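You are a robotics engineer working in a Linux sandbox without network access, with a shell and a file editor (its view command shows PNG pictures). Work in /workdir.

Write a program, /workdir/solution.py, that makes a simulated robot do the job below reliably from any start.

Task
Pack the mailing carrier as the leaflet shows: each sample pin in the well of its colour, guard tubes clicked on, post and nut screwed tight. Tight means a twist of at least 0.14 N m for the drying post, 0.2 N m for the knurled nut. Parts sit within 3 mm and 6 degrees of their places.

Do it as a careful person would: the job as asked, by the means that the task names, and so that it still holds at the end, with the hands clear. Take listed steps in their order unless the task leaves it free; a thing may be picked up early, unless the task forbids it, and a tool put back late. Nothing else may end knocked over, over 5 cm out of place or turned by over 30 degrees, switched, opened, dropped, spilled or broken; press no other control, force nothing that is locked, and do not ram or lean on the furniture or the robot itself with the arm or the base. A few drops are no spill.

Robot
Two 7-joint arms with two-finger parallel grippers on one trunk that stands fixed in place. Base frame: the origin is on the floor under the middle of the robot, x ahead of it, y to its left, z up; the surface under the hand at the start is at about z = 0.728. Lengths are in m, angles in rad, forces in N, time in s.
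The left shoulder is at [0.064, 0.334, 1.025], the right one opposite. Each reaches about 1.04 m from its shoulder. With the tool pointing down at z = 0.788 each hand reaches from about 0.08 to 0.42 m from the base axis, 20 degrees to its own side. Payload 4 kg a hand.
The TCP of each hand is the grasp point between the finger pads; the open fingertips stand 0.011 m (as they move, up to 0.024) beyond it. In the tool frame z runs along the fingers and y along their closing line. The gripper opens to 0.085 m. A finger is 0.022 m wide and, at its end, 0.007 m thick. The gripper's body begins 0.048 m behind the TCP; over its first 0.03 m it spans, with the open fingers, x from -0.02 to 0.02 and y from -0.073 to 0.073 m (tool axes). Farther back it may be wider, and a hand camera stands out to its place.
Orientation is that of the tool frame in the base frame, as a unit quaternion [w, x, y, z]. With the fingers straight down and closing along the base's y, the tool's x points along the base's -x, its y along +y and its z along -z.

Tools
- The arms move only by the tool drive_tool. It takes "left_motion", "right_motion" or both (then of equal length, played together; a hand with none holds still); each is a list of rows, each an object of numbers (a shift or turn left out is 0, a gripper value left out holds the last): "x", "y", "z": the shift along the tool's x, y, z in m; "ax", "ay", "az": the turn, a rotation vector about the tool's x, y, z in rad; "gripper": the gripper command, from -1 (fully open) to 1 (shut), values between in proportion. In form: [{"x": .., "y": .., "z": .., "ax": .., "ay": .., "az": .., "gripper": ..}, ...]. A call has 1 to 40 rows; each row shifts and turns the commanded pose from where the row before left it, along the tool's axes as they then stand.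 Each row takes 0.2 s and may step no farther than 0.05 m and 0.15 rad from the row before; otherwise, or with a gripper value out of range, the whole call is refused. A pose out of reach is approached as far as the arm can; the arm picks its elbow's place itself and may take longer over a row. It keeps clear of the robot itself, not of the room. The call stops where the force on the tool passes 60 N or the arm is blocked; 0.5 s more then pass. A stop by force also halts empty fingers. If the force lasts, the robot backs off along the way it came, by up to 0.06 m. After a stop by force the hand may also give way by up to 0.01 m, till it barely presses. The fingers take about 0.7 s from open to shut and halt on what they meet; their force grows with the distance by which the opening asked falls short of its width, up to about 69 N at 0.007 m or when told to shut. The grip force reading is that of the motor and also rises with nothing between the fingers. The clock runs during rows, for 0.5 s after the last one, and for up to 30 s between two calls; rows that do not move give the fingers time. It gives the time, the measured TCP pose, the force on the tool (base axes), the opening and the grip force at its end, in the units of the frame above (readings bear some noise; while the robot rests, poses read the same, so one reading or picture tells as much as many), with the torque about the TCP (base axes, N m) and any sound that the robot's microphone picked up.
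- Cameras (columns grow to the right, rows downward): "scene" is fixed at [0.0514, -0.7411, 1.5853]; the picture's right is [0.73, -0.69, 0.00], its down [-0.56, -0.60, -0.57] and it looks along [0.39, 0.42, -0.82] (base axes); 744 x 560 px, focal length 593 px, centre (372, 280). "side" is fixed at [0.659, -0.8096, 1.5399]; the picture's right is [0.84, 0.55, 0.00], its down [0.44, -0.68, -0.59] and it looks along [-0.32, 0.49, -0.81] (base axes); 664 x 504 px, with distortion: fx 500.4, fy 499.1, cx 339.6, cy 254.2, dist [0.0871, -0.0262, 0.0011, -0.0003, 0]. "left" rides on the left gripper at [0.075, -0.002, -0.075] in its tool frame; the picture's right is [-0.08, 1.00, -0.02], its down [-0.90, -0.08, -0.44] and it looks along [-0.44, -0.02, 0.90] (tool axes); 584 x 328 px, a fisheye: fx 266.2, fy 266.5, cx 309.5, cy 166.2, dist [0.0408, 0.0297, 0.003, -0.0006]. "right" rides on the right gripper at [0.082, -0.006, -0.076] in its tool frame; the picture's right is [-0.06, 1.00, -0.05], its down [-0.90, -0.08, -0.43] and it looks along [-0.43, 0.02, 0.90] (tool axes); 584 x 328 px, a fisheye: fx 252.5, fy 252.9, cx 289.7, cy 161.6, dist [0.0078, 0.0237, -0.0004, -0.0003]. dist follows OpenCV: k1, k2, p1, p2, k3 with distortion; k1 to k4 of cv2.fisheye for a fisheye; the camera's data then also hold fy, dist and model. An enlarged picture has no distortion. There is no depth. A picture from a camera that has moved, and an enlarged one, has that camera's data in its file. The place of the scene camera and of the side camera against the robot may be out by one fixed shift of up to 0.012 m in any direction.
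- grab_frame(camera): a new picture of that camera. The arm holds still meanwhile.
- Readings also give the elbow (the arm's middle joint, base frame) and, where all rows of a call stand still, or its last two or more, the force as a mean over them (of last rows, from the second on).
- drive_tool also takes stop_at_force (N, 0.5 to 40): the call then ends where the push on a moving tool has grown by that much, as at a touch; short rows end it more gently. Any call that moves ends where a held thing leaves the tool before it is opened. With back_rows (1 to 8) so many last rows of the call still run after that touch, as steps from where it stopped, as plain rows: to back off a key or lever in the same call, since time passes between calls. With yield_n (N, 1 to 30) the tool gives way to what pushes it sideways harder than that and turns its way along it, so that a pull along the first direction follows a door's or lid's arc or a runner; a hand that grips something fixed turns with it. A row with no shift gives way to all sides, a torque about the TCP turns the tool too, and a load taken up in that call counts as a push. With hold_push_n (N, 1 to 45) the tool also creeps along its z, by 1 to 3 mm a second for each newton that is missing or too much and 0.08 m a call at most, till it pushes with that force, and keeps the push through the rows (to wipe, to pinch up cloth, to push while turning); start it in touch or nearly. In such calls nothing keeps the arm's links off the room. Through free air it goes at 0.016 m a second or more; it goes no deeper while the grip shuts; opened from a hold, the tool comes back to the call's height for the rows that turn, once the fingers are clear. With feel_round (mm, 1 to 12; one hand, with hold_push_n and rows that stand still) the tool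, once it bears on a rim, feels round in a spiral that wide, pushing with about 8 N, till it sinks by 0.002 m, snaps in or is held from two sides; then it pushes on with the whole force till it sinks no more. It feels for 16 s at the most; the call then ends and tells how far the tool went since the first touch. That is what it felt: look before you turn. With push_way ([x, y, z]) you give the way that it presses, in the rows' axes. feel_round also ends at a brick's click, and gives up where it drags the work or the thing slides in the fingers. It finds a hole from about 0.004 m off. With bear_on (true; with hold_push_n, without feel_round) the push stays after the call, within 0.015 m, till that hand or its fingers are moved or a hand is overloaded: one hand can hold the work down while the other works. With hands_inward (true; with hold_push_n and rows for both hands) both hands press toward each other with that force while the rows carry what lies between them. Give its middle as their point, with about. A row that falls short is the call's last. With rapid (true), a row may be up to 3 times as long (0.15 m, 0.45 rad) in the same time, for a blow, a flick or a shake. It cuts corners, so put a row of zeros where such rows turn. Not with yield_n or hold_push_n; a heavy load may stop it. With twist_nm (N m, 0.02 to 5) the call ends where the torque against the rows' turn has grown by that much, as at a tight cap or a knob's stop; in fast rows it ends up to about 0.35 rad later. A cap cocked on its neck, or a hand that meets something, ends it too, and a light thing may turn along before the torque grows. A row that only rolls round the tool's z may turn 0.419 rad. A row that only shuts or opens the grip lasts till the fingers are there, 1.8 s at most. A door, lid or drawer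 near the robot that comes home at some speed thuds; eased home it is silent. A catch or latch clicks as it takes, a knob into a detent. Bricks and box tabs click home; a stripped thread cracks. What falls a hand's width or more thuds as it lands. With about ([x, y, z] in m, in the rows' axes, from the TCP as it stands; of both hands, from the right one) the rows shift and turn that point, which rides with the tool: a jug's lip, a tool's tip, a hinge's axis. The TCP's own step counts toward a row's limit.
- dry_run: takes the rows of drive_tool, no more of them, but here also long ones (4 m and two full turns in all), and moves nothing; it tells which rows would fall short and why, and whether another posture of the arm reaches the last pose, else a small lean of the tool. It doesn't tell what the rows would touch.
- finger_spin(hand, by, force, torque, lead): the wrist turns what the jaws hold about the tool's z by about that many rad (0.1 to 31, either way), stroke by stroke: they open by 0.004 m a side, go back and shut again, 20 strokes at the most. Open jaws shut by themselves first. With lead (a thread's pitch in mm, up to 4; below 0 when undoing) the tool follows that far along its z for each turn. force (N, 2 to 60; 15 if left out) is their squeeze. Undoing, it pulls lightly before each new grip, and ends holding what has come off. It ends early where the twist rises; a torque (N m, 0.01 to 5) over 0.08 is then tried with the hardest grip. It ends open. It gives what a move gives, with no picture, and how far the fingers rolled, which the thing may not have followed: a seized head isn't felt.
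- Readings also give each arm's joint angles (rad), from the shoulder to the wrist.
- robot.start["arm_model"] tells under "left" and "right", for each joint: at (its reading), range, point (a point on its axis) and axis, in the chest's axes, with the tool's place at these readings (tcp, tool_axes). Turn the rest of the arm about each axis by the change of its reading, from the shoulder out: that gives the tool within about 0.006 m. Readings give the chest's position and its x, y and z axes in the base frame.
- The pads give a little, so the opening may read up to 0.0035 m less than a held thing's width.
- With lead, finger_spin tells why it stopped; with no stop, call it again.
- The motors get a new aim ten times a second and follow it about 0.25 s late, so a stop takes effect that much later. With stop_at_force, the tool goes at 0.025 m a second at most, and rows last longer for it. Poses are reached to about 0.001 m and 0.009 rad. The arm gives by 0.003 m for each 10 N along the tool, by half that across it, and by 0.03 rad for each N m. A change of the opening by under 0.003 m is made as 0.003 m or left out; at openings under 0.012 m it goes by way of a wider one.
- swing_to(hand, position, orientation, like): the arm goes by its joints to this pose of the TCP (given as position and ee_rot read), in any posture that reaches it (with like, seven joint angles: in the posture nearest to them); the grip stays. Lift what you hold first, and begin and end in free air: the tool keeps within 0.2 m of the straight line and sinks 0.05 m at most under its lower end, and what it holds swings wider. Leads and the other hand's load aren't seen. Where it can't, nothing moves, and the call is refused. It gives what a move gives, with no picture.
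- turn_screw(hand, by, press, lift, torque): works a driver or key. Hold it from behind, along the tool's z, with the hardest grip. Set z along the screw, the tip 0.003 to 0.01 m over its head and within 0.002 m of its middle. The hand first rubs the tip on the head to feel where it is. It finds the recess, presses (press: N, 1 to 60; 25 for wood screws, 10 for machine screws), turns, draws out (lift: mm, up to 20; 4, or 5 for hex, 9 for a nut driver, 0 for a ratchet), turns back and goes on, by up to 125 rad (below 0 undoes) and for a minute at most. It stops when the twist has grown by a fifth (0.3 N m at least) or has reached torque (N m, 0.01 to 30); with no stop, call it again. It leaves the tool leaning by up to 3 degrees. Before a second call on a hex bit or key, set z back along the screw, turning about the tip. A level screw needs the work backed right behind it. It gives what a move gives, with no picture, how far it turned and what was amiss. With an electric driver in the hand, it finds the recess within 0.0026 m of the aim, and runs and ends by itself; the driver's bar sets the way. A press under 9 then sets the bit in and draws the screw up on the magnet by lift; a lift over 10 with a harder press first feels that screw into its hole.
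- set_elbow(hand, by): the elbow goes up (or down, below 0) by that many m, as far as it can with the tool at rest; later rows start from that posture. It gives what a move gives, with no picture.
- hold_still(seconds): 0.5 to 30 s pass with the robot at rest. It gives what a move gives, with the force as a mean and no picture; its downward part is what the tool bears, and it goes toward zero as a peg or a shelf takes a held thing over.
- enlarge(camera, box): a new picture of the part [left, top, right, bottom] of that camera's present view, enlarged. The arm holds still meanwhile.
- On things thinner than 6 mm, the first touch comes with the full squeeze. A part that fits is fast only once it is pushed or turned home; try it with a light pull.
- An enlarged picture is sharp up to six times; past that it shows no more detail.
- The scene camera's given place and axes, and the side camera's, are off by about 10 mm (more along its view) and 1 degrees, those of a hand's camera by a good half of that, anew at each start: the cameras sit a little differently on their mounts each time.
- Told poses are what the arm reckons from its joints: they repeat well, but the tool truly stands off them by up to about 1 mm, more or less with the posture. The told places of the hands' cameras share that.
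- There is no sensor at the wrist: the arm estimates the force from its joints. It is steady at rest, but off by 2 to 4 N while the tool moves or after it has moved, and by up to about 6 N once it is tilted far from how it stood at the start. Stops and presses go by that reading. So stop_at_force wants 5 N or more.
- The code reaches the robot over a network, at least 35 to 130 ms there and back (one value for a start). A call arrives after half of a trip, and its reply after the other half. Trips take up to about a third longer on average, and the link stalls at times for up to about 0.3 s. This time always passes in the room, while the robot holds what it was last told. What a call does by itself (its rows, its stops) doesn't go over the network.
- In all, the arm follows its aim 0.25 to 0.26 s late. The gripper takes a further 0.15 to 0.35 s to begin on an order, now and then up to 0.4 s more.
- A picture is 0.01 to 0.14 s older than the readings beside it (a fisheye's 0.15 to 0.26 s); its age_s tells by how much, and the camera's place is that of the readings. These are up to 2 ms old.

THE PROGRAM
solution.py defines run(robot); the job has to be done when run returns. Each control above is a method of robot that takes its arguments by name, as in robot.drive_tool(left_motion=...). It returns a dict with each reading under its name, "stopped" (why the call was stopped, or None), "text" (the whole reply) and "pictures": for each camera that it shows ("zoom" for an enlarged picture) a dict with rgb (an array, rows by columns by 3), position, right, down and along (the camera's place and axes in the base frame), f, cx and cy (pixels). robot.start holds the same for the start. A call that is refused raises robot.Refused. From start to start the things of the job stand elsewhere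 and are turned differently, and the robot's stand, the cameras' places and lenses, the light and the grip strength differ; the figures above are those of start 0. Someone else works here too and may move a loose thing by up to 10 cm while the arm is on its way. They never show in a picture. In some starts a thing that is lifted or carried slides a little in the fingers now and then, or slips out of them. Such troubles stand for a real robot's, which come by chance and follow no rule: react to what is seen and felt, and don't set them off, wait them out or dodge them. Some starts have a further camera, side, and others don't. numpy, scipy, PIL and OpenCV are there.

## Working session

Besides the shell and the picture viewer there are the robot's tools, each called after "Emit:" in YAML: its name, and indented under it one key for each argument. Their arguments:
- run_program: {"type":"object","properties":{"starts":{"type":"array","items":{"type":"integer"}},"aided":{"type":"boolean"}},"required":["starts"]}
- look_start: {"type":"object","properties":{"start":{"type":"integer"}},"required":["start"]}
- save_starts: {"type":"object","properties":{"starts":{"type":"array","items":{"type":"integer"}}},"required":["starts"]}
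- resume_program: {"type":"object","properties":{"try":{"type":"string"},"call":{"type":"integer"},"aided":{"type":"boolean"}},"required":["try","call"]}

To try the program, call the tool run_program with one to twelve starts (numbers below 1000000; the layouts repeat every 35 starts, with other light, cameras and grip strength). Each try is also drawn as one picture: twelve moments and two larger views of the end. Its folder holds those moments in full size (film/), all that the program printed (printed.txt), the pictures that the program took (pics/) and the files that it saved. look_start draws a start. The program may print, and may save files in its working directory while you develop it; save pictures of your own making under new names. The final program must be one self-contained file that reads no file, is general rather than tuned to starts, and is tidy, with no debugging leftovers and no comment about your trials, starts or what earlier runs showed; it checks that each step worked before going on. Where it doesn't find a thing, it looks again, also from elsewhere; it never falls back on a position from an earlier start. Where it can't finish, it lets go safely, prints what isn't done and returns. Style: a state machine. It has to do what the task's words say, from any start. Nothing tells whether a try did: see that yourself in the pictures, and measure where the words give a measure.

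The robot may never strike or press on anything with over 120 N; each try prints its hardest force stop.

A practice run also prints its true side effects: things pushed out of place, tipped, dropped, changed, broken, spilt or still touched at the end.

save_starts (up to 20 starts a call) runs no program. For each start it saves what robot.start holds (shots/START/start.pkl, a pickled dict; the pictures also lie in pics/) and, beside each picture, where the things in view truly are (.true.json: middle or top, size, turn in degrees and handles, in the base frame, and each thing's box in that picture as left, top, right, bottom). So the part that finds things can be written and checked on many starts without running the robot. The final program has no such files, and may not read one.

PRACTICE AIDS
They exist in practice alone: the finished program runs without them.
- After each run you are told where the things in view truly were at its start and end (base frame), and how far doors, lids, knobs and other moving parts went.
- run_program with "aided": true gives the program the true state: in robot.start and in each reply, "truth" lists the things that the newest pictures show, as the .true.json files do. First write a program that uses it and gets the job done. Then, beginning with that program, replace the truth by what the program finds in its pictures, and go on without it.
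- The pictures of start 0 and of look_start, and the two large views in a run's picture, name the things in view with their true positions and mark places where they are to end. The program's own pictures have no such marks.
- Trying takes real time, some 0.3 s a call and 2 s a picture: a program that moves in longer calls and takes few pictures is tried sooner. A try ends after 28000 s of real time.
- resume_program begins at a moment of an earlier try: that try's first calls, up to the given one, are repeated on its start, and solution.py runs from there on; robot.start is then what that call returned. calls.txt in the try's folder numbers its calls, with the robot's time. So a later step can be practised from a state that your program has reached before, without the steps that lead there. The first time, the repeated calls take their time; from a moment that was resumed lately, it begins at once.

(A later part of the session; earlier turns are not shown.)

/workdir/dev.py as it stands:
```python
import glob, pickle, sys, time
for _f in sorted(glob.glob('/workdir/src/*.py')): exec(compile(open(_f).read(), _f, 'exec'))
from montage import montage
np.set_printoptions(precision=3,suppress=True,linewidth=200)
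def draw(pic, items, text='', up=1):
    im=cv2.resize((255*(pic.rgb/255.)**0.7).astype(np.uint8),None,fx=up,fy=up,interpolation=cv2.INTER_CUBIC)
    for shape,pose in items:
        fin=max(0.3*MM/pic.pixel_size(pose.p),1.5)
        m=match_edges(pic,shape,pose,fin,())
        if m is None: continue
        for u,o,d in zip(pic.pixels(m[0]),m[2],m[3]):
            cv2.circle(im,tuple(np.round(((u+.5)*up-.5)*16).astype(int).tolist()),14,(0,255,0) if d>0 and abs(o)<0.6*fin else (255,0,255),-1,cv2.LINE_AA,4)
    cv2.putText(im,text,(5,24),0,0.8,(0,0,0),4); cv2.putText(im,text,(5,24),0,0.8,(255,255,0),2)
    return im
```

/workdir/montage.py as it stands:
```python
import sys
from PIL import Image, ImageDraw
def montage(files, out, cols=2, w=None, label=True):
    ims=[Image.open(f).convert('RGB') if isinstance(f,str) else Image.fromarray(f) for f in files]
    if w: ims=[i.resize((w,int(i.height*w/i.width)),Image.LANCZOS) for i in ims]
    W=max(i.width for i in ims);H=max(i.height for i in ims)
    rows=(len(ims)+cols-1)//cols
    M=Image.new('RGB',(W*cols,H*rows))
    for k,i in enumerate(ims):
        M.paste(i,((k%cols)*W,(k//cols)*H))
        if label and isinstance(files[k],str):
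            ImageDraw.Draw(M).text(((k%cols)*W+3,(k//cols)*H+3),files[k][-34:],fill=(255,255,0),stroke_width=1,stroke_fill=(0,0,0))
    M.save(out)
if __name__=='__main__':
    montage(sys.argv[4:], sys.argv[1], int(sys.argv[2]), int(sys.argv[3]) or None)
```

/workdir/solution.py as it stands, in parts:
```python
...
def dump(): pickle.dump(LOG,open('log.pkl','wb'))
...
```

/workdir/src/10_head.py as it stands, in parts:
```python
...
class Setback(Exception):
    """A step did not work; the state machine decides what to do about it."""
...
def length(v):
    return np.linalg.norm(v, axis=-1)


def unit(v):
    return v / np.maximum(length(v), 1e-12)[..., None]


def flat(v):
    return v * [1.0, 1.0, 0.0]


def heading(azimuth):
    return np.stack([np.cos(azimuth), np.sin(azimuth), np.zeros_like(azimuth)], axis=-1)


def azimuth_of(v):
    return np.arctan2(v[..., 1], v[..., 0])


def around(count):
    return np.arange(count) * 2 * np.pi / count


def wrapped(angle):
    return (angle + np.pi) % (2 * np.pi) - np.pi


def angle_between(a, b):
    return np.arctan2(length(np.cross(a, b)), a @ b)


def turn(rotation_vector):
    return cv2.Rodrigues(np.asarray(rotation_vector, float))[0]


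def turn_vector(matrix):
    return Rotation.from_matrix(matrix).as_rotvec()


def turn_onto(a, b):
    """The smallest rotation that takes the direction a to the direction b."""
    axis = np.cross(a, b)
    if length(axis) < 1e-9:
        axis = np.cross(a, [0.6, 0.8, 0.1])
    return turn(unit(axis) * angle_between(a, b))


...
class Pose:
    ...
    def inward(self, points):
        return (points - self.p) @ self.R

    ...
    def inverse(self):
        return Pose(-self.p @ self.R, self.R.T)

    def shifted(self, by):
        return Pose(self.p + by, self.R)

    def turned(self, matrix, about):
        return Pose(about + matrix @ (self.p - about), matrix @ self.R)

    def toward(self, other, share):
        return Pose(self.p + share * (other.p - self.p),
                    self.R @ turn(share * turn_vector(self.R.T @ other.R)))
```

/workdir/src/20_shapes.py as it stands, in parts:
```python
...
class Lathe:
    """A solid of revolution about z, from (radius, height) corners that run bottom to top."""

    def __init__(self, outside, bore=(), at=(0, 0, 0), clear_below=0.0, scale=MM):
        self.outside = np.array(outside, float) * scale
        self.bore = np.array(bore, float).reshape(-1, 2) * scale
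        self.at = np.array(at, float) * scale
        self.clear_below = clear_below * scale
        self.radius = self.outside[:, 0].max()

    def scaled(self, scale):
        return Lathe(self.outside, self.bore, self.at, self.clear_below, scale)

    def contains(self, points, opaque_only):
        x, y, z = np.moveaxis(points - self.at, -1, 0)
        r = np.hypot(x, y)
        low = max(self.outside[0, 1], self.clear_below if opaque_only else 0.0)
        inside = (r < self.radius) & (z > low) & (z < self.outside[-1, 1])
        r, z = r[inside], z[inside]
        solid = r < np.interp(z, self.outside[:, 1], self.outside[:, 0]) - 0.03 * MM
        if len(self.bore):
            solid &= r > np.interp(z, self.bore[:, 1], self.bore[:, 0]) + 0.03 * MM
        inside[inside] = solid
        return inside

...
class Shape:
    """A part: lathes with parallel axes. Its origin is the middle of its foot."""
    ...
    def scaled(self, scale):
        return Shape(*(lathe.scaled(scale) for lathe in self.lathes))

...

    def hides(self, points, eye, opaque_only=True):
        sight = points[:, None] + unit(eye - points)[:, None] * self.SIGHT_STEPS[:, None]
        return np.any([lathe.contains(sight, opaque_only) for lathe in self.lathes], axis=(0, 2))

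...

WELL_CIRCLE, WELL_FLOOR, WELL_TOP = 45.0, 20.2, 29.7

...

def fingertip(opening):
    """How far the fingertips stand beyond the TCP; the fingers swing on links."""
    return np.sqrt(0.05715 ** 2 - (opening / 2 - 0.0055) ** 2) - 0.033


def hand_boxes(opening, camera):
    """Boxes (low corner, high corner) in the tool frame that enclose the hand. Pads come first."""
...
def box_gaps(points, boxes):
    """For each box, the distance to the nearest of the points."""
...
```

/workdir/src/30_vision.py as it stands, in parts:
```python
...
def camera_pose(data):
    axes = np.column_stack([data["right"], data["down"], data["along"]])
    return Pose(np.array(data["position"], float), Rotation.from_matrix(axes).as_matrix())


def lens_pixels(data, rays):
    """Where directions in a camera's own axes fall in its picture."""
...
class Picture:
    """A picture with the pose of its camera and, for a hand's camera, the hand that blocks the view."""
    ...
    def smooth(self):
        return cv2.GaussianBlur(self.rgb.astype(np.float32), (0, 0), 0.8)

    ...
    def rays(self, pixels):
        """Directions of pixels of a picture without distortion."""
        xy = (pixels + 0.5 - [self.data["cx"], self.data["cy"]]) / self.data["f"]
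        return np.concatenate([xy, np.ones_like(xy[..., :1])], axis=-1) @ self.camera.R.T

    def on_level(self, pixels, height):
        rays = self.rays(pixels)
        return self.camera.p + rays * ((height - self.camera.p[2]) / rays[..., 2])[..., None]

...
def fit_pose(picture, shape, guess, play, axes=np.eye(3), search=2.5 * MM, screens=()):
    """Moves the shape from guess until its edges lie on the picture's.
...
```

View /workdir/tmp/m.png

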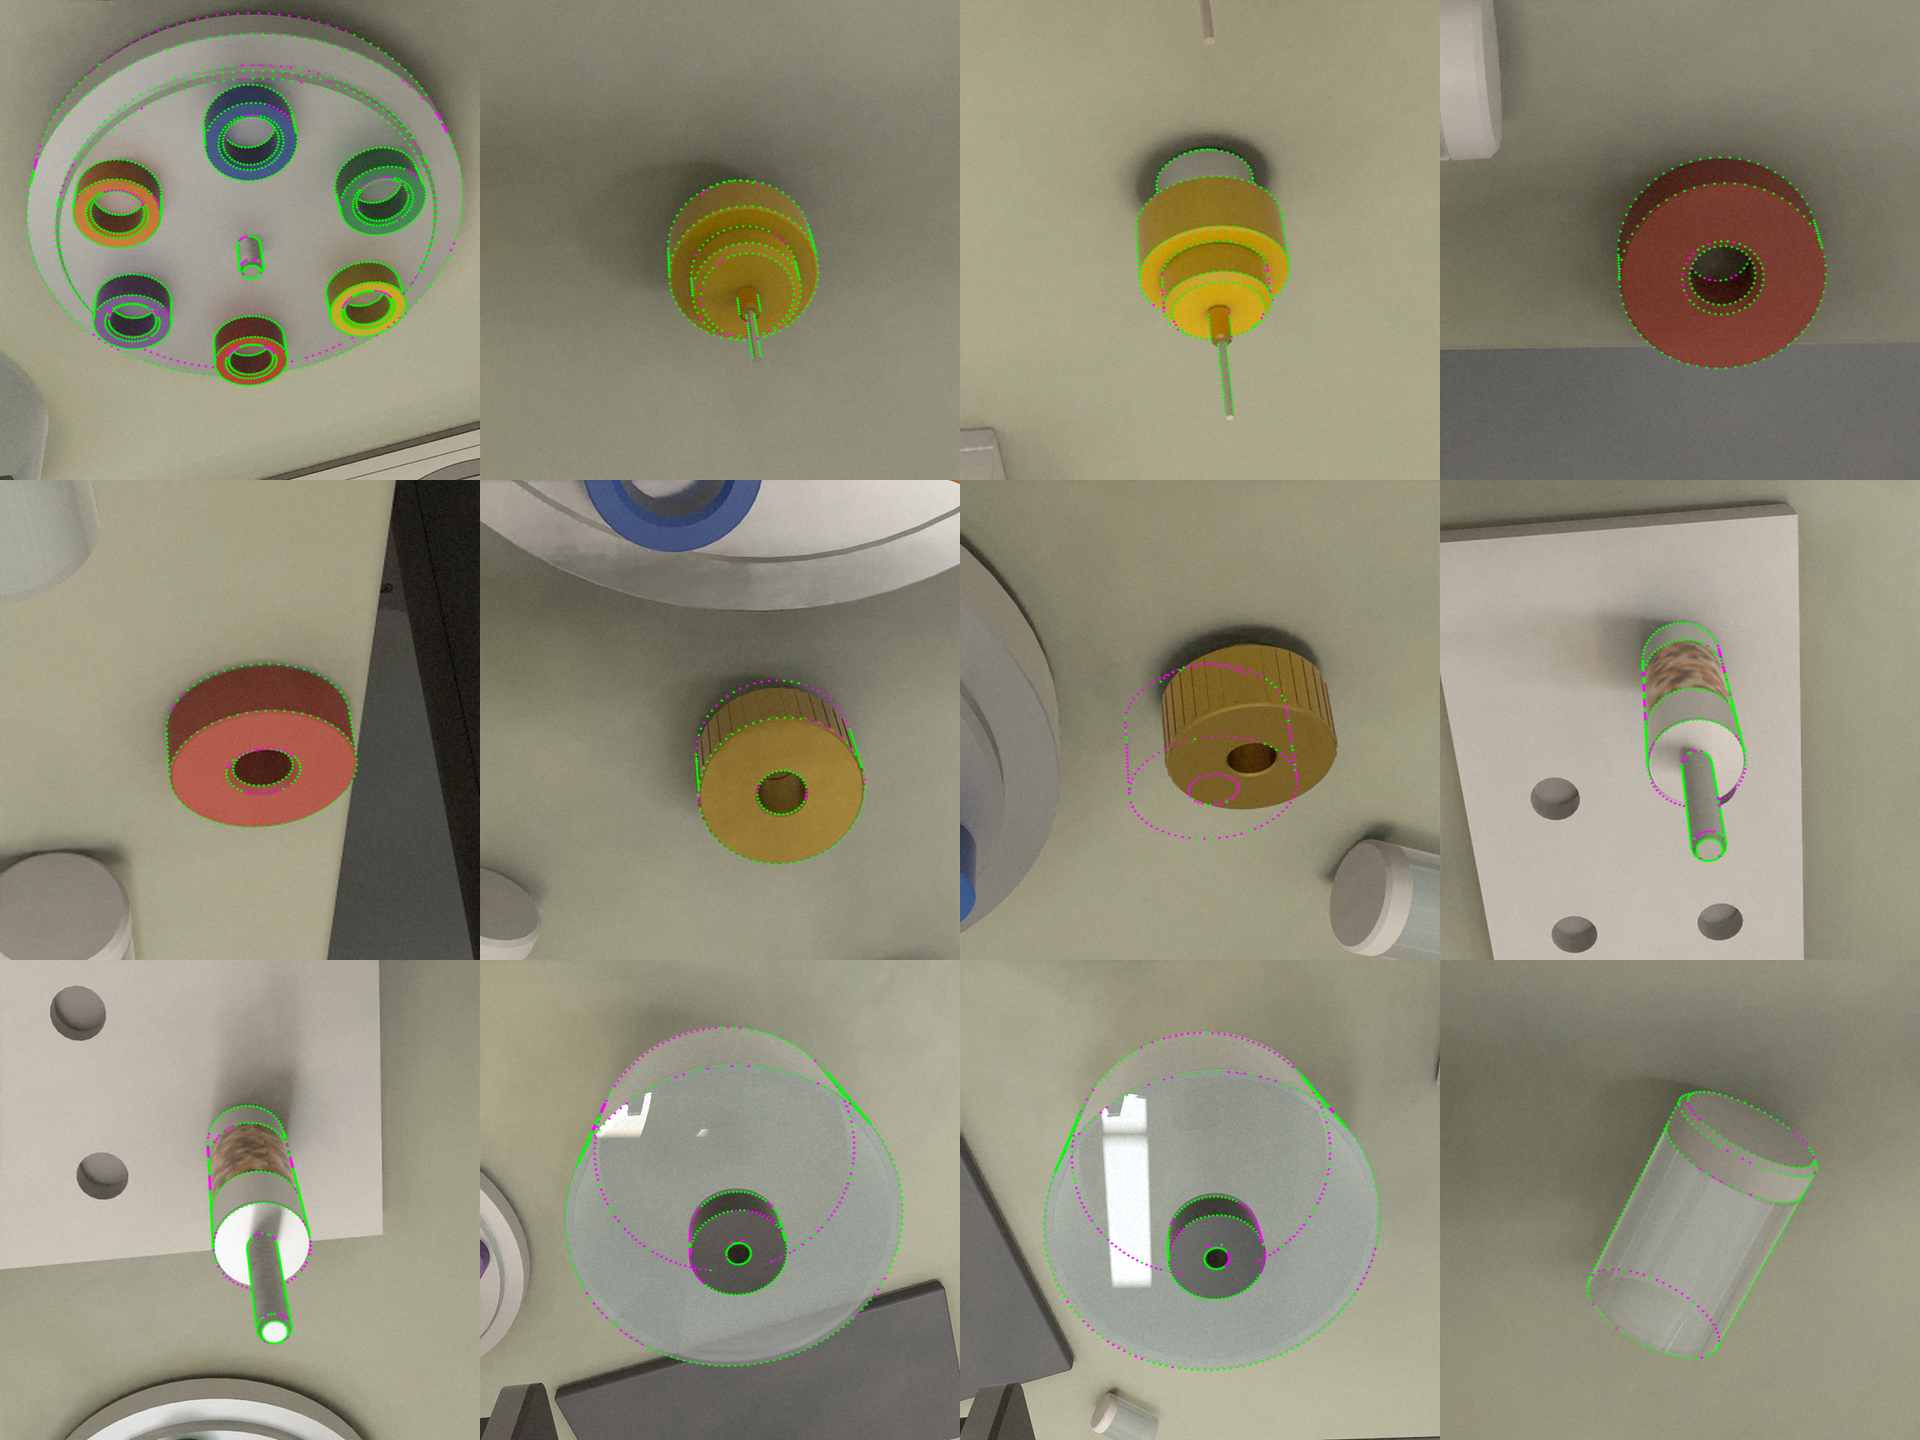

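```bash
cd /workdir; python3 - <<'EOF'
import re
s=open('src/20_shapes.py').read()
a=s.index('WELL_CIRCLE, WELL_FLOOR'); b=s.index('def fingertip')
s=s[:a]+'''WELL_CIRCLE, WELL_FLOOR, WELL_TOP = 45.0, 19.7, 29.5

SHAPES = {
    "base": Shape(
        Lathe([(69.95, 1.1), (69.95, 14.7), (60.9, 14.7), (60.9, 18.2), (59.5, WELL_FLOOR),
               (3.7, WELL_FLOOR), (3.7, 31.1), (2.8, 32.5)]),
        *(Lathe([(12.62, WELL_FLOOR), (12.62, WELL_TOP)],
                bore=[(7.74, WELL_FLOOR), (7.74, 28.5), (8.86, WELL_TOP)],
                at=WELL_CIRCLE * heading(angle)) for angle in around(6))),
    "pin": Shape(Lathe([(6.6, 0), (7.55, 1), (7.55, 9.85), (11.25, 9.85), (11.25, 19.7), (7.97, 19.7),
                        (7.97, 25.4), (6.85, 26.5), (1.5, 26.5), (1.5, 32), (0.56, 32), (0.56, 45)])),
    "tube": Shape(Lathe([(11.2, 0), (11.2, 28.2), (11.2, 32.55), (10.23, 33.5)])),
    "post": Shape(Lathe([(12.14, 0), (12.14, 15.1), (12.14, 51.1), (12.14, 70.4), (3.7, 70.4),
                         (3.7, 107.7), (2.8, 108.9)])),
    "cover": Shape(Lathe([(64.4, 0), (64.4, 76.9), (17.5, 76.9), (17.5, 92.6)],
                         bore=[(4.4, 76.9), (4.4, 92.6)])),
    "washer": Shape(Lathe([(13.03, 0), (13.03, 8.35)],
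                          bore=[(5.15, 0), (4.16, 0.8), (4.16, 7.55), (5.15, 8.35)])),
    "nut": Shape(Lathe([(9, 0), (9, 6), (13.9, 6), (13.9, 20)], bore=[(4.1, 0), (4.1, 20)])),
}


'''+s[b:]
s=s.replace("at=(0, 0, 0), clear_below=0.0, scale=MM","at=(0, 0, 0), scale=MM").replace("        self.clear_below = clear_below * scale\n","").replace("self.at, self.clear_below, scale","self.at, scale")
s=s.replace("def contains(self, points, opaque_only)","def contains(self, points)").replace("        low = max(self.outside[0, 1], self.clear_below if opaque_only else 0.0)\n","").replace("(z > low)","(z > self.outside[0, 1])")
s=s.replace("eye, opaque_only=True)","eye)").replace("sight, opaque_only)","sight)")
open('src/20_shapes.py','w').write(s)
EOF
cat > src/50_arm.py <<'EOF'
# ---------------------------------------------------------------------------------------------
# The arms
# ---------------------------------------------------------------------------------------------

class Chain:
    """An arm reduced to shoulder, elbow and wrist: close enough to plan postures with."""

    LOW = np.array([-2.6, -0.6, -3.0, 0.36, -1.9, -1.9, -2.8])
    HIGH = np.array([2.6, 2.05, 3.0, 2.35, 1.9, 1.9, 2.8])

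    def __init__(self, model, chest):
        link, points, axes = Pose(np.array(chest), np.eye(3)), [], []
        for angle, point, axis in zip(model["at"], np.array(model["point"]), np.array(model["axis"])):
            points.append(link.outward(point))
            axes.append(link.R @ unit(axis))
            link = link.turned(turn(-angle * axes[-1]), points[-1])
        stretched = link @ Pose(np.array(model["tcp"]), np.array(model["tool_axes"]).T)
        self.axes = np.round(axes)
        self.signs = self.axes.sum(axis=1)
        self.shoulder = flat(points[0]) + UP * points[1][2]
        self.links = np.diff([points[1][2], points[3][2], points[5][2], stretched.p[2]])
        self.stretched = Rotation.from_matrix(stretched.R).as_matrix()

    def forward(self, joints):
        p, R = self.shoulder, np.eye(3)
        for index, (angle, axis) in enumerate(zip(joints, self.axes)):
            R = R @ turn(angle * axis)
            if index % 2:
                p = p + R[:, 2] * self.links[index // 2]
        return Pose(p, R @ self.stretched)

    def posture(self, tool):
        """Elbow-up joint angles for the pose, with room left to the joints' ends, or None."""
        upper, fore, hand = self.links
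        wrist = tool.p - hand * tool.axis - self.shoulder
        span = length(wrist)
        bend = (span ** 2 - upper ** 2 - fore ** 2) / (2 * upper * fore)
        if abs(bend) > 1:
            return None
        swing, elbow = azimuth_of(wrist), np.arccos(bend)
        lean = np.arccos(wrist[2] / span) - np.arctan2(fore * np.sin(elbow), upper + fore * bend)
        rest = (turn(UP * swing) @ turn([0, lean + elbow, 0])).T @ tool.R @ self.stretched.T
        for side in (1, -1):
            joints = self.signs * [swing, lean, 0, elbow, azimuth_of(side * rest[:, 2]),
                                   side * np.arccos(np.clip(rest[2, 2], -1, 1)),
                                   np.arctan2(side * rest[2, 1], -side * rest[2, 0])]
            locked = abs(joints[5]) < 0.35 and abs(joints[4]) > 0.9
            if not locked and (joints > self.LOW).all() and (joints < self.HIGH).all():
                return joints
        return None

    def strain(self, *tools):
        """How awkward the poses are for the arm; infinite when one is out of reach."""
        worst = 0.0
        for tool in tools:
            joints = self.posture(tool)
            if joints is None:
                return np.inf
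            share = (2 * joints - self.LOW - self.HIGH) / (self.HIGH - self.LOW)
            worst = max(worst, float((share ** 6).sum()))
        return worst


class Arm:
    """One arm with its gripper and camera."""

    def __init__(self, robot, side):
        self.robot, self.side = robot, side
        self.chain = Chain(robot.start["arm_model"][side], robot.start["chest position"])
        self.lens = robot.start["pictures"][side]
        self.aim = None
        self.note(robot.start)
        self.mounts = [self.tool.inverse() @ camera_pose(self.lens)]
        self.told_mount = self.mounts[0]
        self.correction = Pose(np.zeros(3), np.eye(3))

    @property
    def mount(self):
        """Where the camera truly sits in the tool frame."""
        return self.told_mount @ self.correction

    def boxes(self, opening=None):
        return hand_boxes(self.opening if opening is None else opening, self.mount.p)

    def note(self, reply):
        """Takes in a reply's readings. The commanded pose is not told, so it is tracked from them."""
        position, quaternion, joints, force, moment, self.opening, self.squeeze = (
            np.array(reply[f"{self.side}_{name}"]) for name in
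            ("position", "ee_rot", "joint angles", "force", "moment", "opening", "finger_force"))
        self.reply, self.joints, self.force, self.moment = reply, joints, force, moment
        self.tool = Pose(position, Rotation.from_quat(np.roll(quaternion, -1)).as_matrix())
        on_track = (self.aim is not None and length(self.aim.p - position) < 1.8 * MM
                    and length(turn_vector(self.aim.R.T @ self.tool.R)) < 0.014)
        self.aim = self.aim.toward(self.tool, 0.35) if on_track else self.tool
        return reply

    def command(self, name, **arguments):
        try:
            return getattr(self.robot, name)(**arguments)
        except self.robot.Refused as refusal:
            raise Setback(f"{name} was refused: {refusal}") from refusal

    def drive(self, rows, **options):
        """Plays the rows. Returns whether they all ran."""
        for first in range(0, len(rows), 40):
            chunk = rows[first:first + 40]
            reply = self.command("drive_tool", **{f"{self.side}_motion": chunk}, **options)
            for row in chunk:
                self.aim = self.aim @ Pose(np.array([row.get(k, 0.0) for k in ("x", "y", "z")]),
                                           turn([row.get(k, 0.0) for k in ("ax", "ay", "az")]))
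            self.note(reply)
            if reply["stopped"] or "out of reach" in reply["text"]:
                return False
        return True

    def rows_through(self, poses, step, turn_step=0.14):
        """Evenly paced rows along the line from the commanded pose through the poses."""
        poses = [self.aim, *poses]
        marks = np.cumsum([0] + [max(length(b.p - a.p) / step, length(turn_vector(a.R.T @ b.R)) / turn_step,
                                     1e-6) for a, b in itertools.pairwise(poses)])
        places = np.interp(np.linspace(0, marks[-1], int(np.ceil(marks[-1])) + 1), marks, range(len(poses)))
        stops = [poses[i].toward(poses[i + 1], place - i)
                 for place, i in zip(places, np.minimum(places.astype(int), len(poses) - 2))]
        steps = (a.inverse() @ b for a, b in itertools.pairwise(stops))
        return [dict(zip(("x", "y", "z", "ax", "ay", "az"), map(float, [*s.p, *turn_vector(s.R)])))
                for s in steps]

    def move(self, *poses, step=0.03, **options):
        return self.drive(self.rows_through(poses, step), **options)

    def rise(self, height, step=0.03):
        return self.move(self.aim.shifted(UP * height), step=step)

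    def swing(self, pose, joints):
        quaternion = np.roll(Rotation.from_matrix(pose.R).as_quat(), 1)
        reply = self.command("swing_to", hand=self.side, position=pose.p.tolist(),
                             orientation=quaternion.tolist(), like=joints.tolist())
        self.aim = pose
        return not self.note(reply)["stopped"]

    @staticmethod
    def grip_row(opening):
        return {"gripper": float(np.clip(1 - 2 * opening / 0.085, -1, 1))}

    def grip(self, opening):
        self.drive([self.grip_row(opening)])

    def look(self, point, radius):
        """An enlarged picture of the ball around point, or None if the camera does not see it."""
        ray = (self.tool @ self.mount).inward(point)
        aside = np.tan(np.arcsin(min(radius / length(ray), 0.8))) * heading(around(12))
        rim = lens_pixels(self.lens, (aside + UP) @ turn_onto(UP, unit(ray)).T)
        size = np.array(self.lens["rgb"].shape[1::-1])
        low, high = np.clip(rim.min(axis=0), 0, size), np.clip(rim.max(axis=0), 0, size)
        if angle_between(ray, UP) > 58 * DEG or (high - low).min() < 0.4 * np.ptp(rim, axis=0).min():
            return None
        half = np.maximum((high - low) / 2, size[0] / 12)
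        middle = np.clip((low + high) / 2, half, size - half)
        box = [int(round(edge)) for edge in (*(middle - half), *(middle + half))]
        data = self.command("enlarge", camera=self.side, box=box)["pictures"]["zoom"]
        self.mounts.append(self.tool.inverse() @ camera_pose(data))
        self.told_mount = self.told_mount.toward(self.mounts[-1], 1 / len(self.mounts))
        return self.posed(data, self.opening)

    def posed(self, data, opening):
        told = camera_pose(data)
        return Picture(data, told @ self.correction, told @ self.told_mount.inverse(),
                       self.boxes(opening)[:9])

    def viewpoint(self, point, azimuth, tilt, distance, aside=0.0):
        """The tool pose that has point in the middle of the picture, or that many rad beside it."""
        R = tool_turn(azimuth + azimuth_of(point - self.chain.shoulder), tilt)
        return Pose(point - R @ self.mount.outward(turn([0, aside, 0]) @ UP * distance), R)


def tool_turn(azimuth, tilt):
    """Fingers down with the camera toward azimuth; a positive tilt raises the camera's side."""
    x = heading(azimuth)
    return np.column_stack([x, np.cross(x, UP), -UP]) @ turn([0, tilt, 0])


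EOF
cat > src/40_search.py <<'EOF'
# ---------------------------------------------------------------------------------------------
# Finding things in pictures
# ---------------------------------------------------------------------------------------------

HUES = {"red": 2.0, "orange": 22.0, "yellow": 46.0, "green": 130.0, "blue": 222.0, "purple": 280.0}


def hue_of(rgb):
    return float(cv2.cvtColor(np.float32([[rgb]]) / 255, cv2.COLOR_RGB2HSV)[0, 0, 0])


def hue_gap(a, b):
    return np.abs((np.subtract(a, b) + 180) % 360 - 180)


def colour_patches(picture):
    """The middles (pixels) and areas of the strongly coloured patches."""
    balance = np.median(picture.smooth.reshape(-1, 3)[::7], axis=0) + 1
    hsv = cv2.cvtColor(picture.smooth / 255 * np.sqrt(balance.mean() / balance), cv2.COLOR_RGB2HSV)
    vivid = ((hsv[..., 1] > 0.4) & (hsv[..., 1] * hsv[..., 2] > 0.08)).astype(np.uint8)
    vivid = cv2.morphologyEx(vivid, cv2.MORPH_OPEN, np.ones((2, 2), np.uint8))
    _, _, stats, _ = cv2.connectedComponentsWithStats(vivid)
    return stats[1:, :2] + stats[1:, 2:4] / 2 - 1, stats[1:, 4]


def coloured_spots(picture, height):
    """Where, on the level of that height, part-sized coloured patches lie."""
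    pixels, areas = colour_patches(picture)
    spots = picture.on_level(pixels, height)
    sizes = np.sqrt(areas) * picture.camera.inward(spots)[:, 2] / picture.data["f"]
    return spots[(sizes > 11 * MM) & (sizes < 60 * MM)]


def spot_base(picture, shape, table):
    """Finds the empty base by its ring of six coloured wells."""
    spots = flat(coloured_spots(picture, table + 25 * MM))
    rings = []
    for a, b in itertools.combinations(spots, 2):
        if abs(length(a - b) / (2 * WELL_CIRCLE * MM) - 1) < 0.17:
            yaw = azimuth_of(a - b)
            wells = (a + b) / 2 + length(a - b) / 2 * heading(yaw + around(6))
            misses = length(wells[:, None] - spots).min(axis=1)
            if (misses < 6 * MM).sum() >= 4:
                rings.append((np.minimum(misses, 6 * MM).sum(), (a + b) / 2, yaw, length(a - b) / 2))
    fits = []
    for _, centre, yaw, radius in sorted(rings, key=lambda ring: ring[0])[:6]:
        sight = centre + UP * (table + 25 * MM) - picture.camera.p
        foot = picture.camera.p + sight * length(shape.lathes[1].at) / radius - UP * 25 * MM
        fits.append(fit_pose(picture, shape, Pose(foot, turn(UP * yaw)), [0.02] * 3 + [0.02, 0.02, 0.1]))
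        if fits[-1].support > 0.7:
            break
    return max((fit for fit in fits if fit.support > 0.55), key=lambda fit: fit.support, default=None)


EOF
cat > src/60_cell.py <<'EOF'
# ---------------------------------------------------------------------------------------------
# The work cell: what stands where, and how the arms get about in it
# ---------------------------------------------------------------------------------------------

@dataclass(eq=False)
class Part:
    kind: str
    pose: Pose
    hue: float = 0.0
    on_base: Pose | None = None


class Cell:
    """The robot's two arms and its knowledge of the table."""

    def __init__(self, robot):
        self.robot = robot
        self.arms = [Arm(robot, "right"), Arm(robot, "left")]
        self.shapes, self.scale, self.table = SHAPES, 1.0, ROUGH_TABLE_HEIGHT
        self.base = None
        self.parts = []
        self.clutter = self.unknown_ground()

    def unknown_ground(self):
        """Stand-in obstacles until the table is mapped: low things anywhere, the leaflet behind."""
        points = np.array([(x, y, self.table + 0.125) for x in np.arange(0.2, 1.2, 0.015)
                           for y in np.arange(-0.7, 0.7, 0.015)])
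        if self.base is None:
            return points + UP * 0.08
        away = flat(points - self.base.pose.p)
        rise = np.clip((length(away) - 0.09) / np.tan(20 * DEG) - 0.125, 0, 0.135)
        points[:, 2] += rise * (np.abs(azimuth_of(away)) < 95 * DEG)
        return points[length(away) > 0.09]

    def obstacles(self, *without):
        skins = [part.pose.outward(self.shapes[part.kind].skin)
                 for part in self.parts if part not in without]
        return np.vstack([self.clutter, *skins])

    def gaps(self, tool, boxes, obstacles):
        """For each box of a hand at that pose, the distance to the obstacles and to the table."""
        upward = tool.R[2]
        lowest = tool.p[2] + np.minimum(boxes[:, 0] * upward, boxes[:, 1] * upward).sum(axis=1)
        points = tool.inward(obstacles[obstacles[:, 2] > lowest.min() - 0.03])
        near = ((points > boxes[:, 0].min(axis=0) - 0.03) & (points < boxes[:, 1].max(axis=0) + 0.03))
        return np.minimum(box_gaps(points[near.all(axis=1)], boxes), 0.03), lowest - self.table

    def route(self, arm, goal, joints, boxes, obstacles):
        """The lowest clear way to goal. It follows the joints, so that the wrist never winds up."""
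        count = 2 + int(max(np.abs(joints - arm.joints).max() / 0.1, length(goal.p - arm.aim.p) / 0.012))
        shares = np.linspace(0, 1, count)
        model = [arm.chain.forward(arm.joints + share * (joints - arm.joints)) for share in shares]
        first, last = model[0].inverse() @ arm.aim, model[-1].inverse() @ goal
        poses = [pose @ first.toward(last, share) for pose, share in zip(model, shares)]
        heights = np.linspace(arm.aim.p[2], goal.p[2], count)
        for i, pose in enumerate(poses):
            from_end = min(length(flat(pose.p - end.p)) + 0.1 * length(turn_vector(end.R.T @ pose.R))
                           for end in (arm.aim, goal))
            margin = min(0.02, 0.4 * from_end)
            while margin > 0.5 * MM and np.min(self.gaps(
                    Pose(flat(pose.p) + UP * heights[i], pose.R), boxes, obstacles)) < margin:
                heights[i] += 0.01
        heights = np.minimum(np.maximum.accumulate(heights), np.maximum.accumulate(heights[::-1])[::-1])
        heights = np.max([heights, np.r_[heights[1:], 0], np.r_[0, heights[:-1]]], axis=0)
        return [Pose(flat(pose.p) + UP * z, pose.R) for pose, z in zip(poses, heights)] + [goal]

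    def travel(self, arm, goal, load=None, opening=None):
        """Takes the hand to goal through free air. load is what it holds."""
        for other in self.arms:
            if other is not arm:
                self.park(other)
        self.go(arm, goal, load, opening)

    def go(self, arm, goal, load=None, opening=None):
        joints = arm.chain.posture(goal)
        if joints is None:
            raise Setback("a pose is out of the arm's reach")
        boxes = arm.boxes(max(arm.opening, opening or 0.0))
        obstacles = self.obstacles(load.part) if load else self.obstacles()
        if load:
            skin = load.in_hand.outward(self.shapes[load.part.kind].skin)
            boxes = np.vstack([boxes, [[skin.min(axis=0), skin.max(axis=0)]]])
        rows = arm.rows_through(self.route(arm, goal, joints, boxes, obstacles), 0.03 if load else 0.04)
        if opening is not None:
            rows[0].update(arm.grip_row(opening))
        if arm.drive(rows) and (load or np.abs(arm.joints - joints).max() < 0.7):
            return
        if arm.reply["stopped"]:
            raise Setback(arm.reply["stopped"])
        safe = UP * (self.table + 0.26)
        arm.rise(max(safe[2] - arm.aim.p[2], 0.0))
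        above = next(pose for pose in (goal.shifted(UP * max(safe[2] - goal.p[2], 0.0) * share)
                                       for share in (1, 0.7, 0.4, 0)) if arm.chain.posture(pose) is not None)
        if not (arm.swing(above, arm.chain.posture(above)) and arm.move(goal)):
            raise Setback("the arm did not get to its goal")

    def park(self, arm):
        """Draws an arm back in front of its own shoulder, out of the other's way."""
        outward = np.sign(arm.chain.shoulder[1]) * 25 * DEG
        rest = Pose(flat(arm.chain.shoulder) + 0.28 * heading(outward) + UP * (ROUGH_TABLE_HEIGHT + 0.33),
                    tool_turn(outward, 0.0))
        if length(arm.tool.p - rest.p) > 0.02:
            self.go(arm, rest)

    def viewpoints(self, arm, point, tilts, distances, asides=(0.0,)):
        """Reachable, clear tool poses from which the arm's camera looks at point."""
        obstacles, boxes = self.obstacles(), arm.boxes()
        for view in itertools.product(wrapped(around(12)), np.multiply(tilts, DEG), distances, asides):
            pose = arm.viewpoint(point, *view)
            if arm.chain.strain(pose) < 1.5 and np.min(self.gaps(pose, boxes, obstacles)) > 0.015:
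                yield pose

    def look_down(self, point, distance):
        """Brings whichever camera does it best over point. Returns that arm."""
        def cost(choice):
            arm, pose = choice
            return (4 * angle_between((pose @ arm.mount).axis, -UP) + arm.chain.strain(pose)
                    + 0.1 * np.abs(arm.chain.posture(pose) - arm.joints).max()
                    + 0.6 * length(pose.p - arm.tool.p))

        choices = [(arm, pose) for arm in self.arms
                   for pose in self.viewpoints(arm, point, (-10, 8, 25, 40, 55), [distance])]
        if not choices:
            raise Setback("no camera can be brought over a place")
        arm, pose = min(choices, key=cost)
        self.travel(arm, pose, opening=0.085)
        return arm


EOF
cat > src/70_calib.py <<'EOF'
# ---------------------------------------------------------------------------------------------
# Calibration on the base
# ---------------------------------------------------------------------------------------------

def telling_views(arm, point, poses, count):
    """Picks the poses that together tell most about the camera's mount and the kit's size."""
    def information(pose):
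        camera = pose @ arm.mount
        sight = point - camera.p
        slopes = np.hstack([camera.R * 5 * MM, np.cross(camera.R.T, sight).T * 0.003,
                            np.eye(3) * 0.02, sight[:, None] * 0.02]) / (0.3 * MM)
        return slopes.T @ slopes

    left, known, chosen = {pose: information(pose) for pose in poses}, np.eye(10), []
    while left and len(chosen) < count:
        chosen.append(max(left, key=lambda pose: np.linalg.slogdet(known + left[pose])[1]))
        known = known + left.pop(chosen[-1])
    return sorted(chosen, key=lambda pose: arm.chain.posture(pose)[6], reverse=bool(arm.joints[6] > 0))


def solve_mounts(sightings, guess):
    """Finds the corrections of both cameras, the base's pose and the factor on the kit's size.

    sightings holds, for each arm, pairs of the told camera pose and the base's pose seen from it.
    """
    def unpack(x):
        corrections = [Pose(row[:3], turn(row[3:])) for row in x[:12].reshape(2, 6)]
        yaw = azimuth_of(guess.R[:, 0]) + x[15]
        return corrections, Pose(guess.p + x[12:15], turn(UP * yaw)), 1 + x[16]

    def misses(x):
        corrections, base, factor = unpack(x)
        rows = [x[:12] / np.tile(np.repeat([6 * MM, 0.01], 3), 2), x[17:] / (0.4 * MM)]
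        for pairs, correction, offset in zip(sightings, corrections, (x[17:], -x[17:])):
            for told, seen in pairs:
                found = told @ correction @ Pose(seen.p * factor, seen.R)
                rows += [(found.p - base.p - offset) / (0.25 * MM), turn_vector(found.R @ base.R.T) / 0.0015]
        return np.concatenate(rows)

    return unpack(least_squares(misses, np.zeros(20), loss="soft_l1", f_scale=2.0, x_scale=1e-3).x)


EOF
cat > src/90_machine.py <<'EOF'
class Packer:
    def __init__(self, robot):
        self.cell = Cell(robot)

    def find_base(self):
        cell = self.cell
        between = flat(np.mean([arm.tool.p for arm in cell.arms], axis=0)) + [0.08, 0, cell.table]
        for offset in ((0, 0, 0), (0, -0.22, 0), (0, 0.22, 0), (0.15, 0, 0), (-0.18, 0, 0)):
            arm = cell.look_down(between + offset, 0.42)
            fit = spot_base(arm.look(between + offset, 0.21), cell.shapes["base"], cell.table)
            if fit:
                cell.base = Part("base", fit.pose)
                cell.parts = [cell.base]
                cell.clutter = cell.unknown_ground()
                return self.calibrate
        raise Setback("the carrier base was not found")

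    def calibrate(self):
        cell = self.cell
        shape, guess = cell.shapes["base"], cell.base.pose
        middle = guess.outward(shape.middle)
        sightings = {arm: [] for arm in cell.arms}
        for arm in sorted(cell.arms, key=lambda arm: length(arm.tool.p - middle)):
            poses = cell.viewpoints(arm, middle, (-20, 0, 20, 40), (0.23, 0.3, 0.4), (-0.3, 0.3))
            for pose in telling_views(arm, middle, poses, 7):
                cell.travel(arm, pose)
                picture = arm.look(middle, 0.085)
                fit = spot_base(picture, shape, guess.p[2])
                if fit:
                    sixths = np.round(azimuth_of((fit.pose.R.T @ guess.R)[:, 0]) / (60 * DEG))
                    seen = picture.camera.inverse() @ fit.pose @ Pose(np.zeros(3), turn(UP * sixths * 60 * DEG))
                    sightings[arm].append((camera_pose(picture.data), seen))
            if len(sightings[arm]) < 4:
                raise Setback("the base could not be measured from enough sides")
        corrections, cell.base.pose, factor = solve_mounts(list(sightings.values()), guess)
        for arm, correction in zip(cell.arms, corrections):
            arm.correction = correction
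        cell.scale, cell.table = cell.scale * factor, cell.base.pose.p[2]
        cell.shapes = {kind: shape.scaled(cell.scale) for kind, shape in SHAPES.items()}


EOF
cat > hooks.py <<'EOF'


# ---- dev hooks ----
import pickle, time, traceback
np.set_printoptions(precision=4, suppress=True, linewidth=200)
PICS = []
_look = Arm.look
def _logged_look(self, point, radius):
    pic = _look(self, point, radius)
    if pic is not None:
        d = {k: v for k, v in pic.data.items() if k != 'rgb'}
        PICS.append(dict(n=self.robot.last_zoom, side=self.side, data=d, cam=(pic.camera.p, pic.camera.R), tool=(pic.tool.p, pic.tool.R), opening=float(self.opening), point=point, radius=radius,
                         by=[f.name for f in traceback.extract_stack()[-5:-1]]))
        pic.n = self.robot.last_zoom
    return pic
Arm.look = _logged_look
class Spy:
    def __init__(s, robot):
        s._r = robot; s.start = robot.start; s.Refused = robot.Refused; s.n = 0; s.t = 0; s.real = {}; s.log = open('spy.txt', 'w'); s.last_zoom = 0; s.truth = robot.start.get('truth')
    def __getattr__(s, name):
        def call(**kw):
            t = time.time(); s.n += 1
            try: r = getattr(s._r, name)(**kw)
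            except s.Refused as e:
                print(s.n, name, 'REFUSED', e, file=s.log, flush=True); raise
            s.real[name] = s.real.get(name, 0) + time.time() - t; s.t = r.get('time', s.t)
            if r.get('truth'): s.truth = r['truth']
            if r['pictures']: s.last_zoom += 1
            h = kw.get('hand') or kw.get('camera') or ('left' if 'left_motion' in kw else 'right')
            by = [f.name for f in traceback.extract_stack()[-7:-2] if f.name not in ('drive', 'move', '_logged_look', 'wrapper')][-3:]
            args = {k: (len(v) if k.endswith('motion') else v) for k, v in kw.items() if k not in ('hand', 'camera', 'like', 'orientation')}
            if h + '_position' in r:
                extra = [l for l in r['text'].split('\n') if not l.startswith(('left_', 'right_', 'chest', 'time', 'truth')) and 'joints allow' not in l]
                info = f"p {r[h+'_position']} F {r[h+'_force']} M {r[h+'_moment']} w {r[h+'_opening']} {r[h+'_finger_force']} q {np.round(r[h+'_joint angles'],1).tolist()} {extra or ''}"
            else: info = f'pic {s.last_zoom}'
            print(s.n, s.t, '/'.join(by), name, h[0], args, info, file=s.log, flush=True)
            return r
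        return call
def finish_dev(robot, t0, extra=None):
    pickle.dump((PICS, extra), open('pics.pkl', 'wb'))
    print('real', round(time.time() - t0), {k: round(v) for k, v in robot.real.items()}, 'cpu', round(time.process_time()))
EOF
cat > exp.py <<'EOF'
def run(robot):
    t0=time.time(); robot=Spy(robot); P=Packer(robot); cell=P.cell
    try:
        P.find_base(); P.calibrate()
        print(cell.base.pose.p, cell.scale, [(a.correction.p*1e3, turn_vector(a.correction.R)*1e3) for a in cell.arms], robot.t)
        B=cell.base.pose.p
        st=[(-0.17,0.15),(0.12,0.15),(0.12,-0.25),(-0.17,-0.25)]
        if length(cell.arms[0].tool.p-B)<length(cell.arms[1].tool.p-B): st=st[::-1]
        for dx,dy in st:
            c=B+[dx,dy,0]; arm=cell.look_down(c,0.42)
            for ox,oy in itertools.product((-.11,.11),repeat=2): arm.look(c+[ox,oy,0],0.125)
            home=arm.aim
            for d in ([0,0,0],[-0.05,0,0],[0,0.05*np.sign(-dy),0]):
                if any(d): arm.move(home.shifted(np.array(d)))
                arm.look(c,0.24)
    except Exception: traceback.print_exc()
    finish_dev(robot,t0,dict(scale=cell.scale,base=(cell.base.pose.p,cell.base.pose.R)))
EOF
cat src/*.py hooks.py exp.py > solution.py; python3 - <<'EOF'
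from dev import *
st=pickle.load(open('shots/0/start.pkl','rb'))
class R: start=st; Refused=Exception
c=Cell(R)
for a in c.arms:
    ch=a.chain; print(ch.axes.tolist(),ch.links,ch.shoulder); f=ch.forward(a.joints); print(f.p-a.tool.p,turn_vector(f.R.T@a.tool.R))
    g=Pose(np.array([0.45,-0.1,0.85]),tool_turn(0.5,0.3)); q=ch.posture(g); f=ch.forward(q); print(q,f.p-g.p,turn_vector(f.R.T@g.R))
    t=time.time(); r=c.route(a,g,q,a.boxes(),c.obstacles()); print(len(r),len(a.rows_through(r,0.04)),time.time()-t)
# leaflet height by triangulation of a top corner in start 1 (scene) using the known foot
for s,(foot,foot2,top) in {1:((188,291),(368,210),(100,109)),4:((1418-744,953-560),(1278-744,792-560),(1377-744,650-560))}.items():
    d=pickle.load(open(f'shots/{s}/start.pkl','rb'))['pictures']['scene']; p=Picture(d,camera_pose(d))
    if s==4: foot,foot2=foot2,foot
    a,b=p.on_level(np.array([foot,foot2],float),0.737); n=unit(b-a); r=p.rays(np.array(top,float)); X=p.camera.p+r*((a-p.camera.p)@n)/(r@n); print(a,b,X-a,length(b-a))
EOF
```

```text
[[0.0, 0.0, 1.0], [-0.0, 1.0, 0.0], [0.0, -0.0, -1.0], [0.0, 1.0, 0.0], [0.0, 0.0, -1.0], [0.0, 1.0, -0.0], [-0.0, -0.0, -1.0]] [0.421 0.314 0.31 ] [ 0.06  -0.33   1.025]
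[-0.007  0.002  0.002] [-0.    -0.     0.002]
[ 0.541  0.448 -0.     2.087  0.041  0.307 -0.078] [ 0. -0.  0.] [-0. -0.  0.]
45 29 0.08015727996826172
[[0.0, 0.0, -1.0], [0.0, 1.0, 0.0], [0.0, -0.0, 1.0], [0.0, 1.0, -0.0], [-0.0, -0.0, 1.0], [-0.0, 1.0, -0.0], [0.0, -0.0, 1.0]] [0.421 0.314 0.31 ] [0.06  0.33  1.025]
[0.001 0.001 0.   ] [-0.002  0.001  0.002]
[ 0.992  0.802  0.     1.345  0.358  0.999 -1.688] [0. 0. 0.] [ 0. -0. -0.]
43 29 0.07609391212463379
[0.654 0.092 0.737] [ 0.858 -0.18   0.737] [0.16  0.12  0.216] 0.3404054052789797
[0.703 0.224 0.737] [ 0.971 -0.039  0.737] [0.09  0.092 0.255] 0.37520229362780866
```

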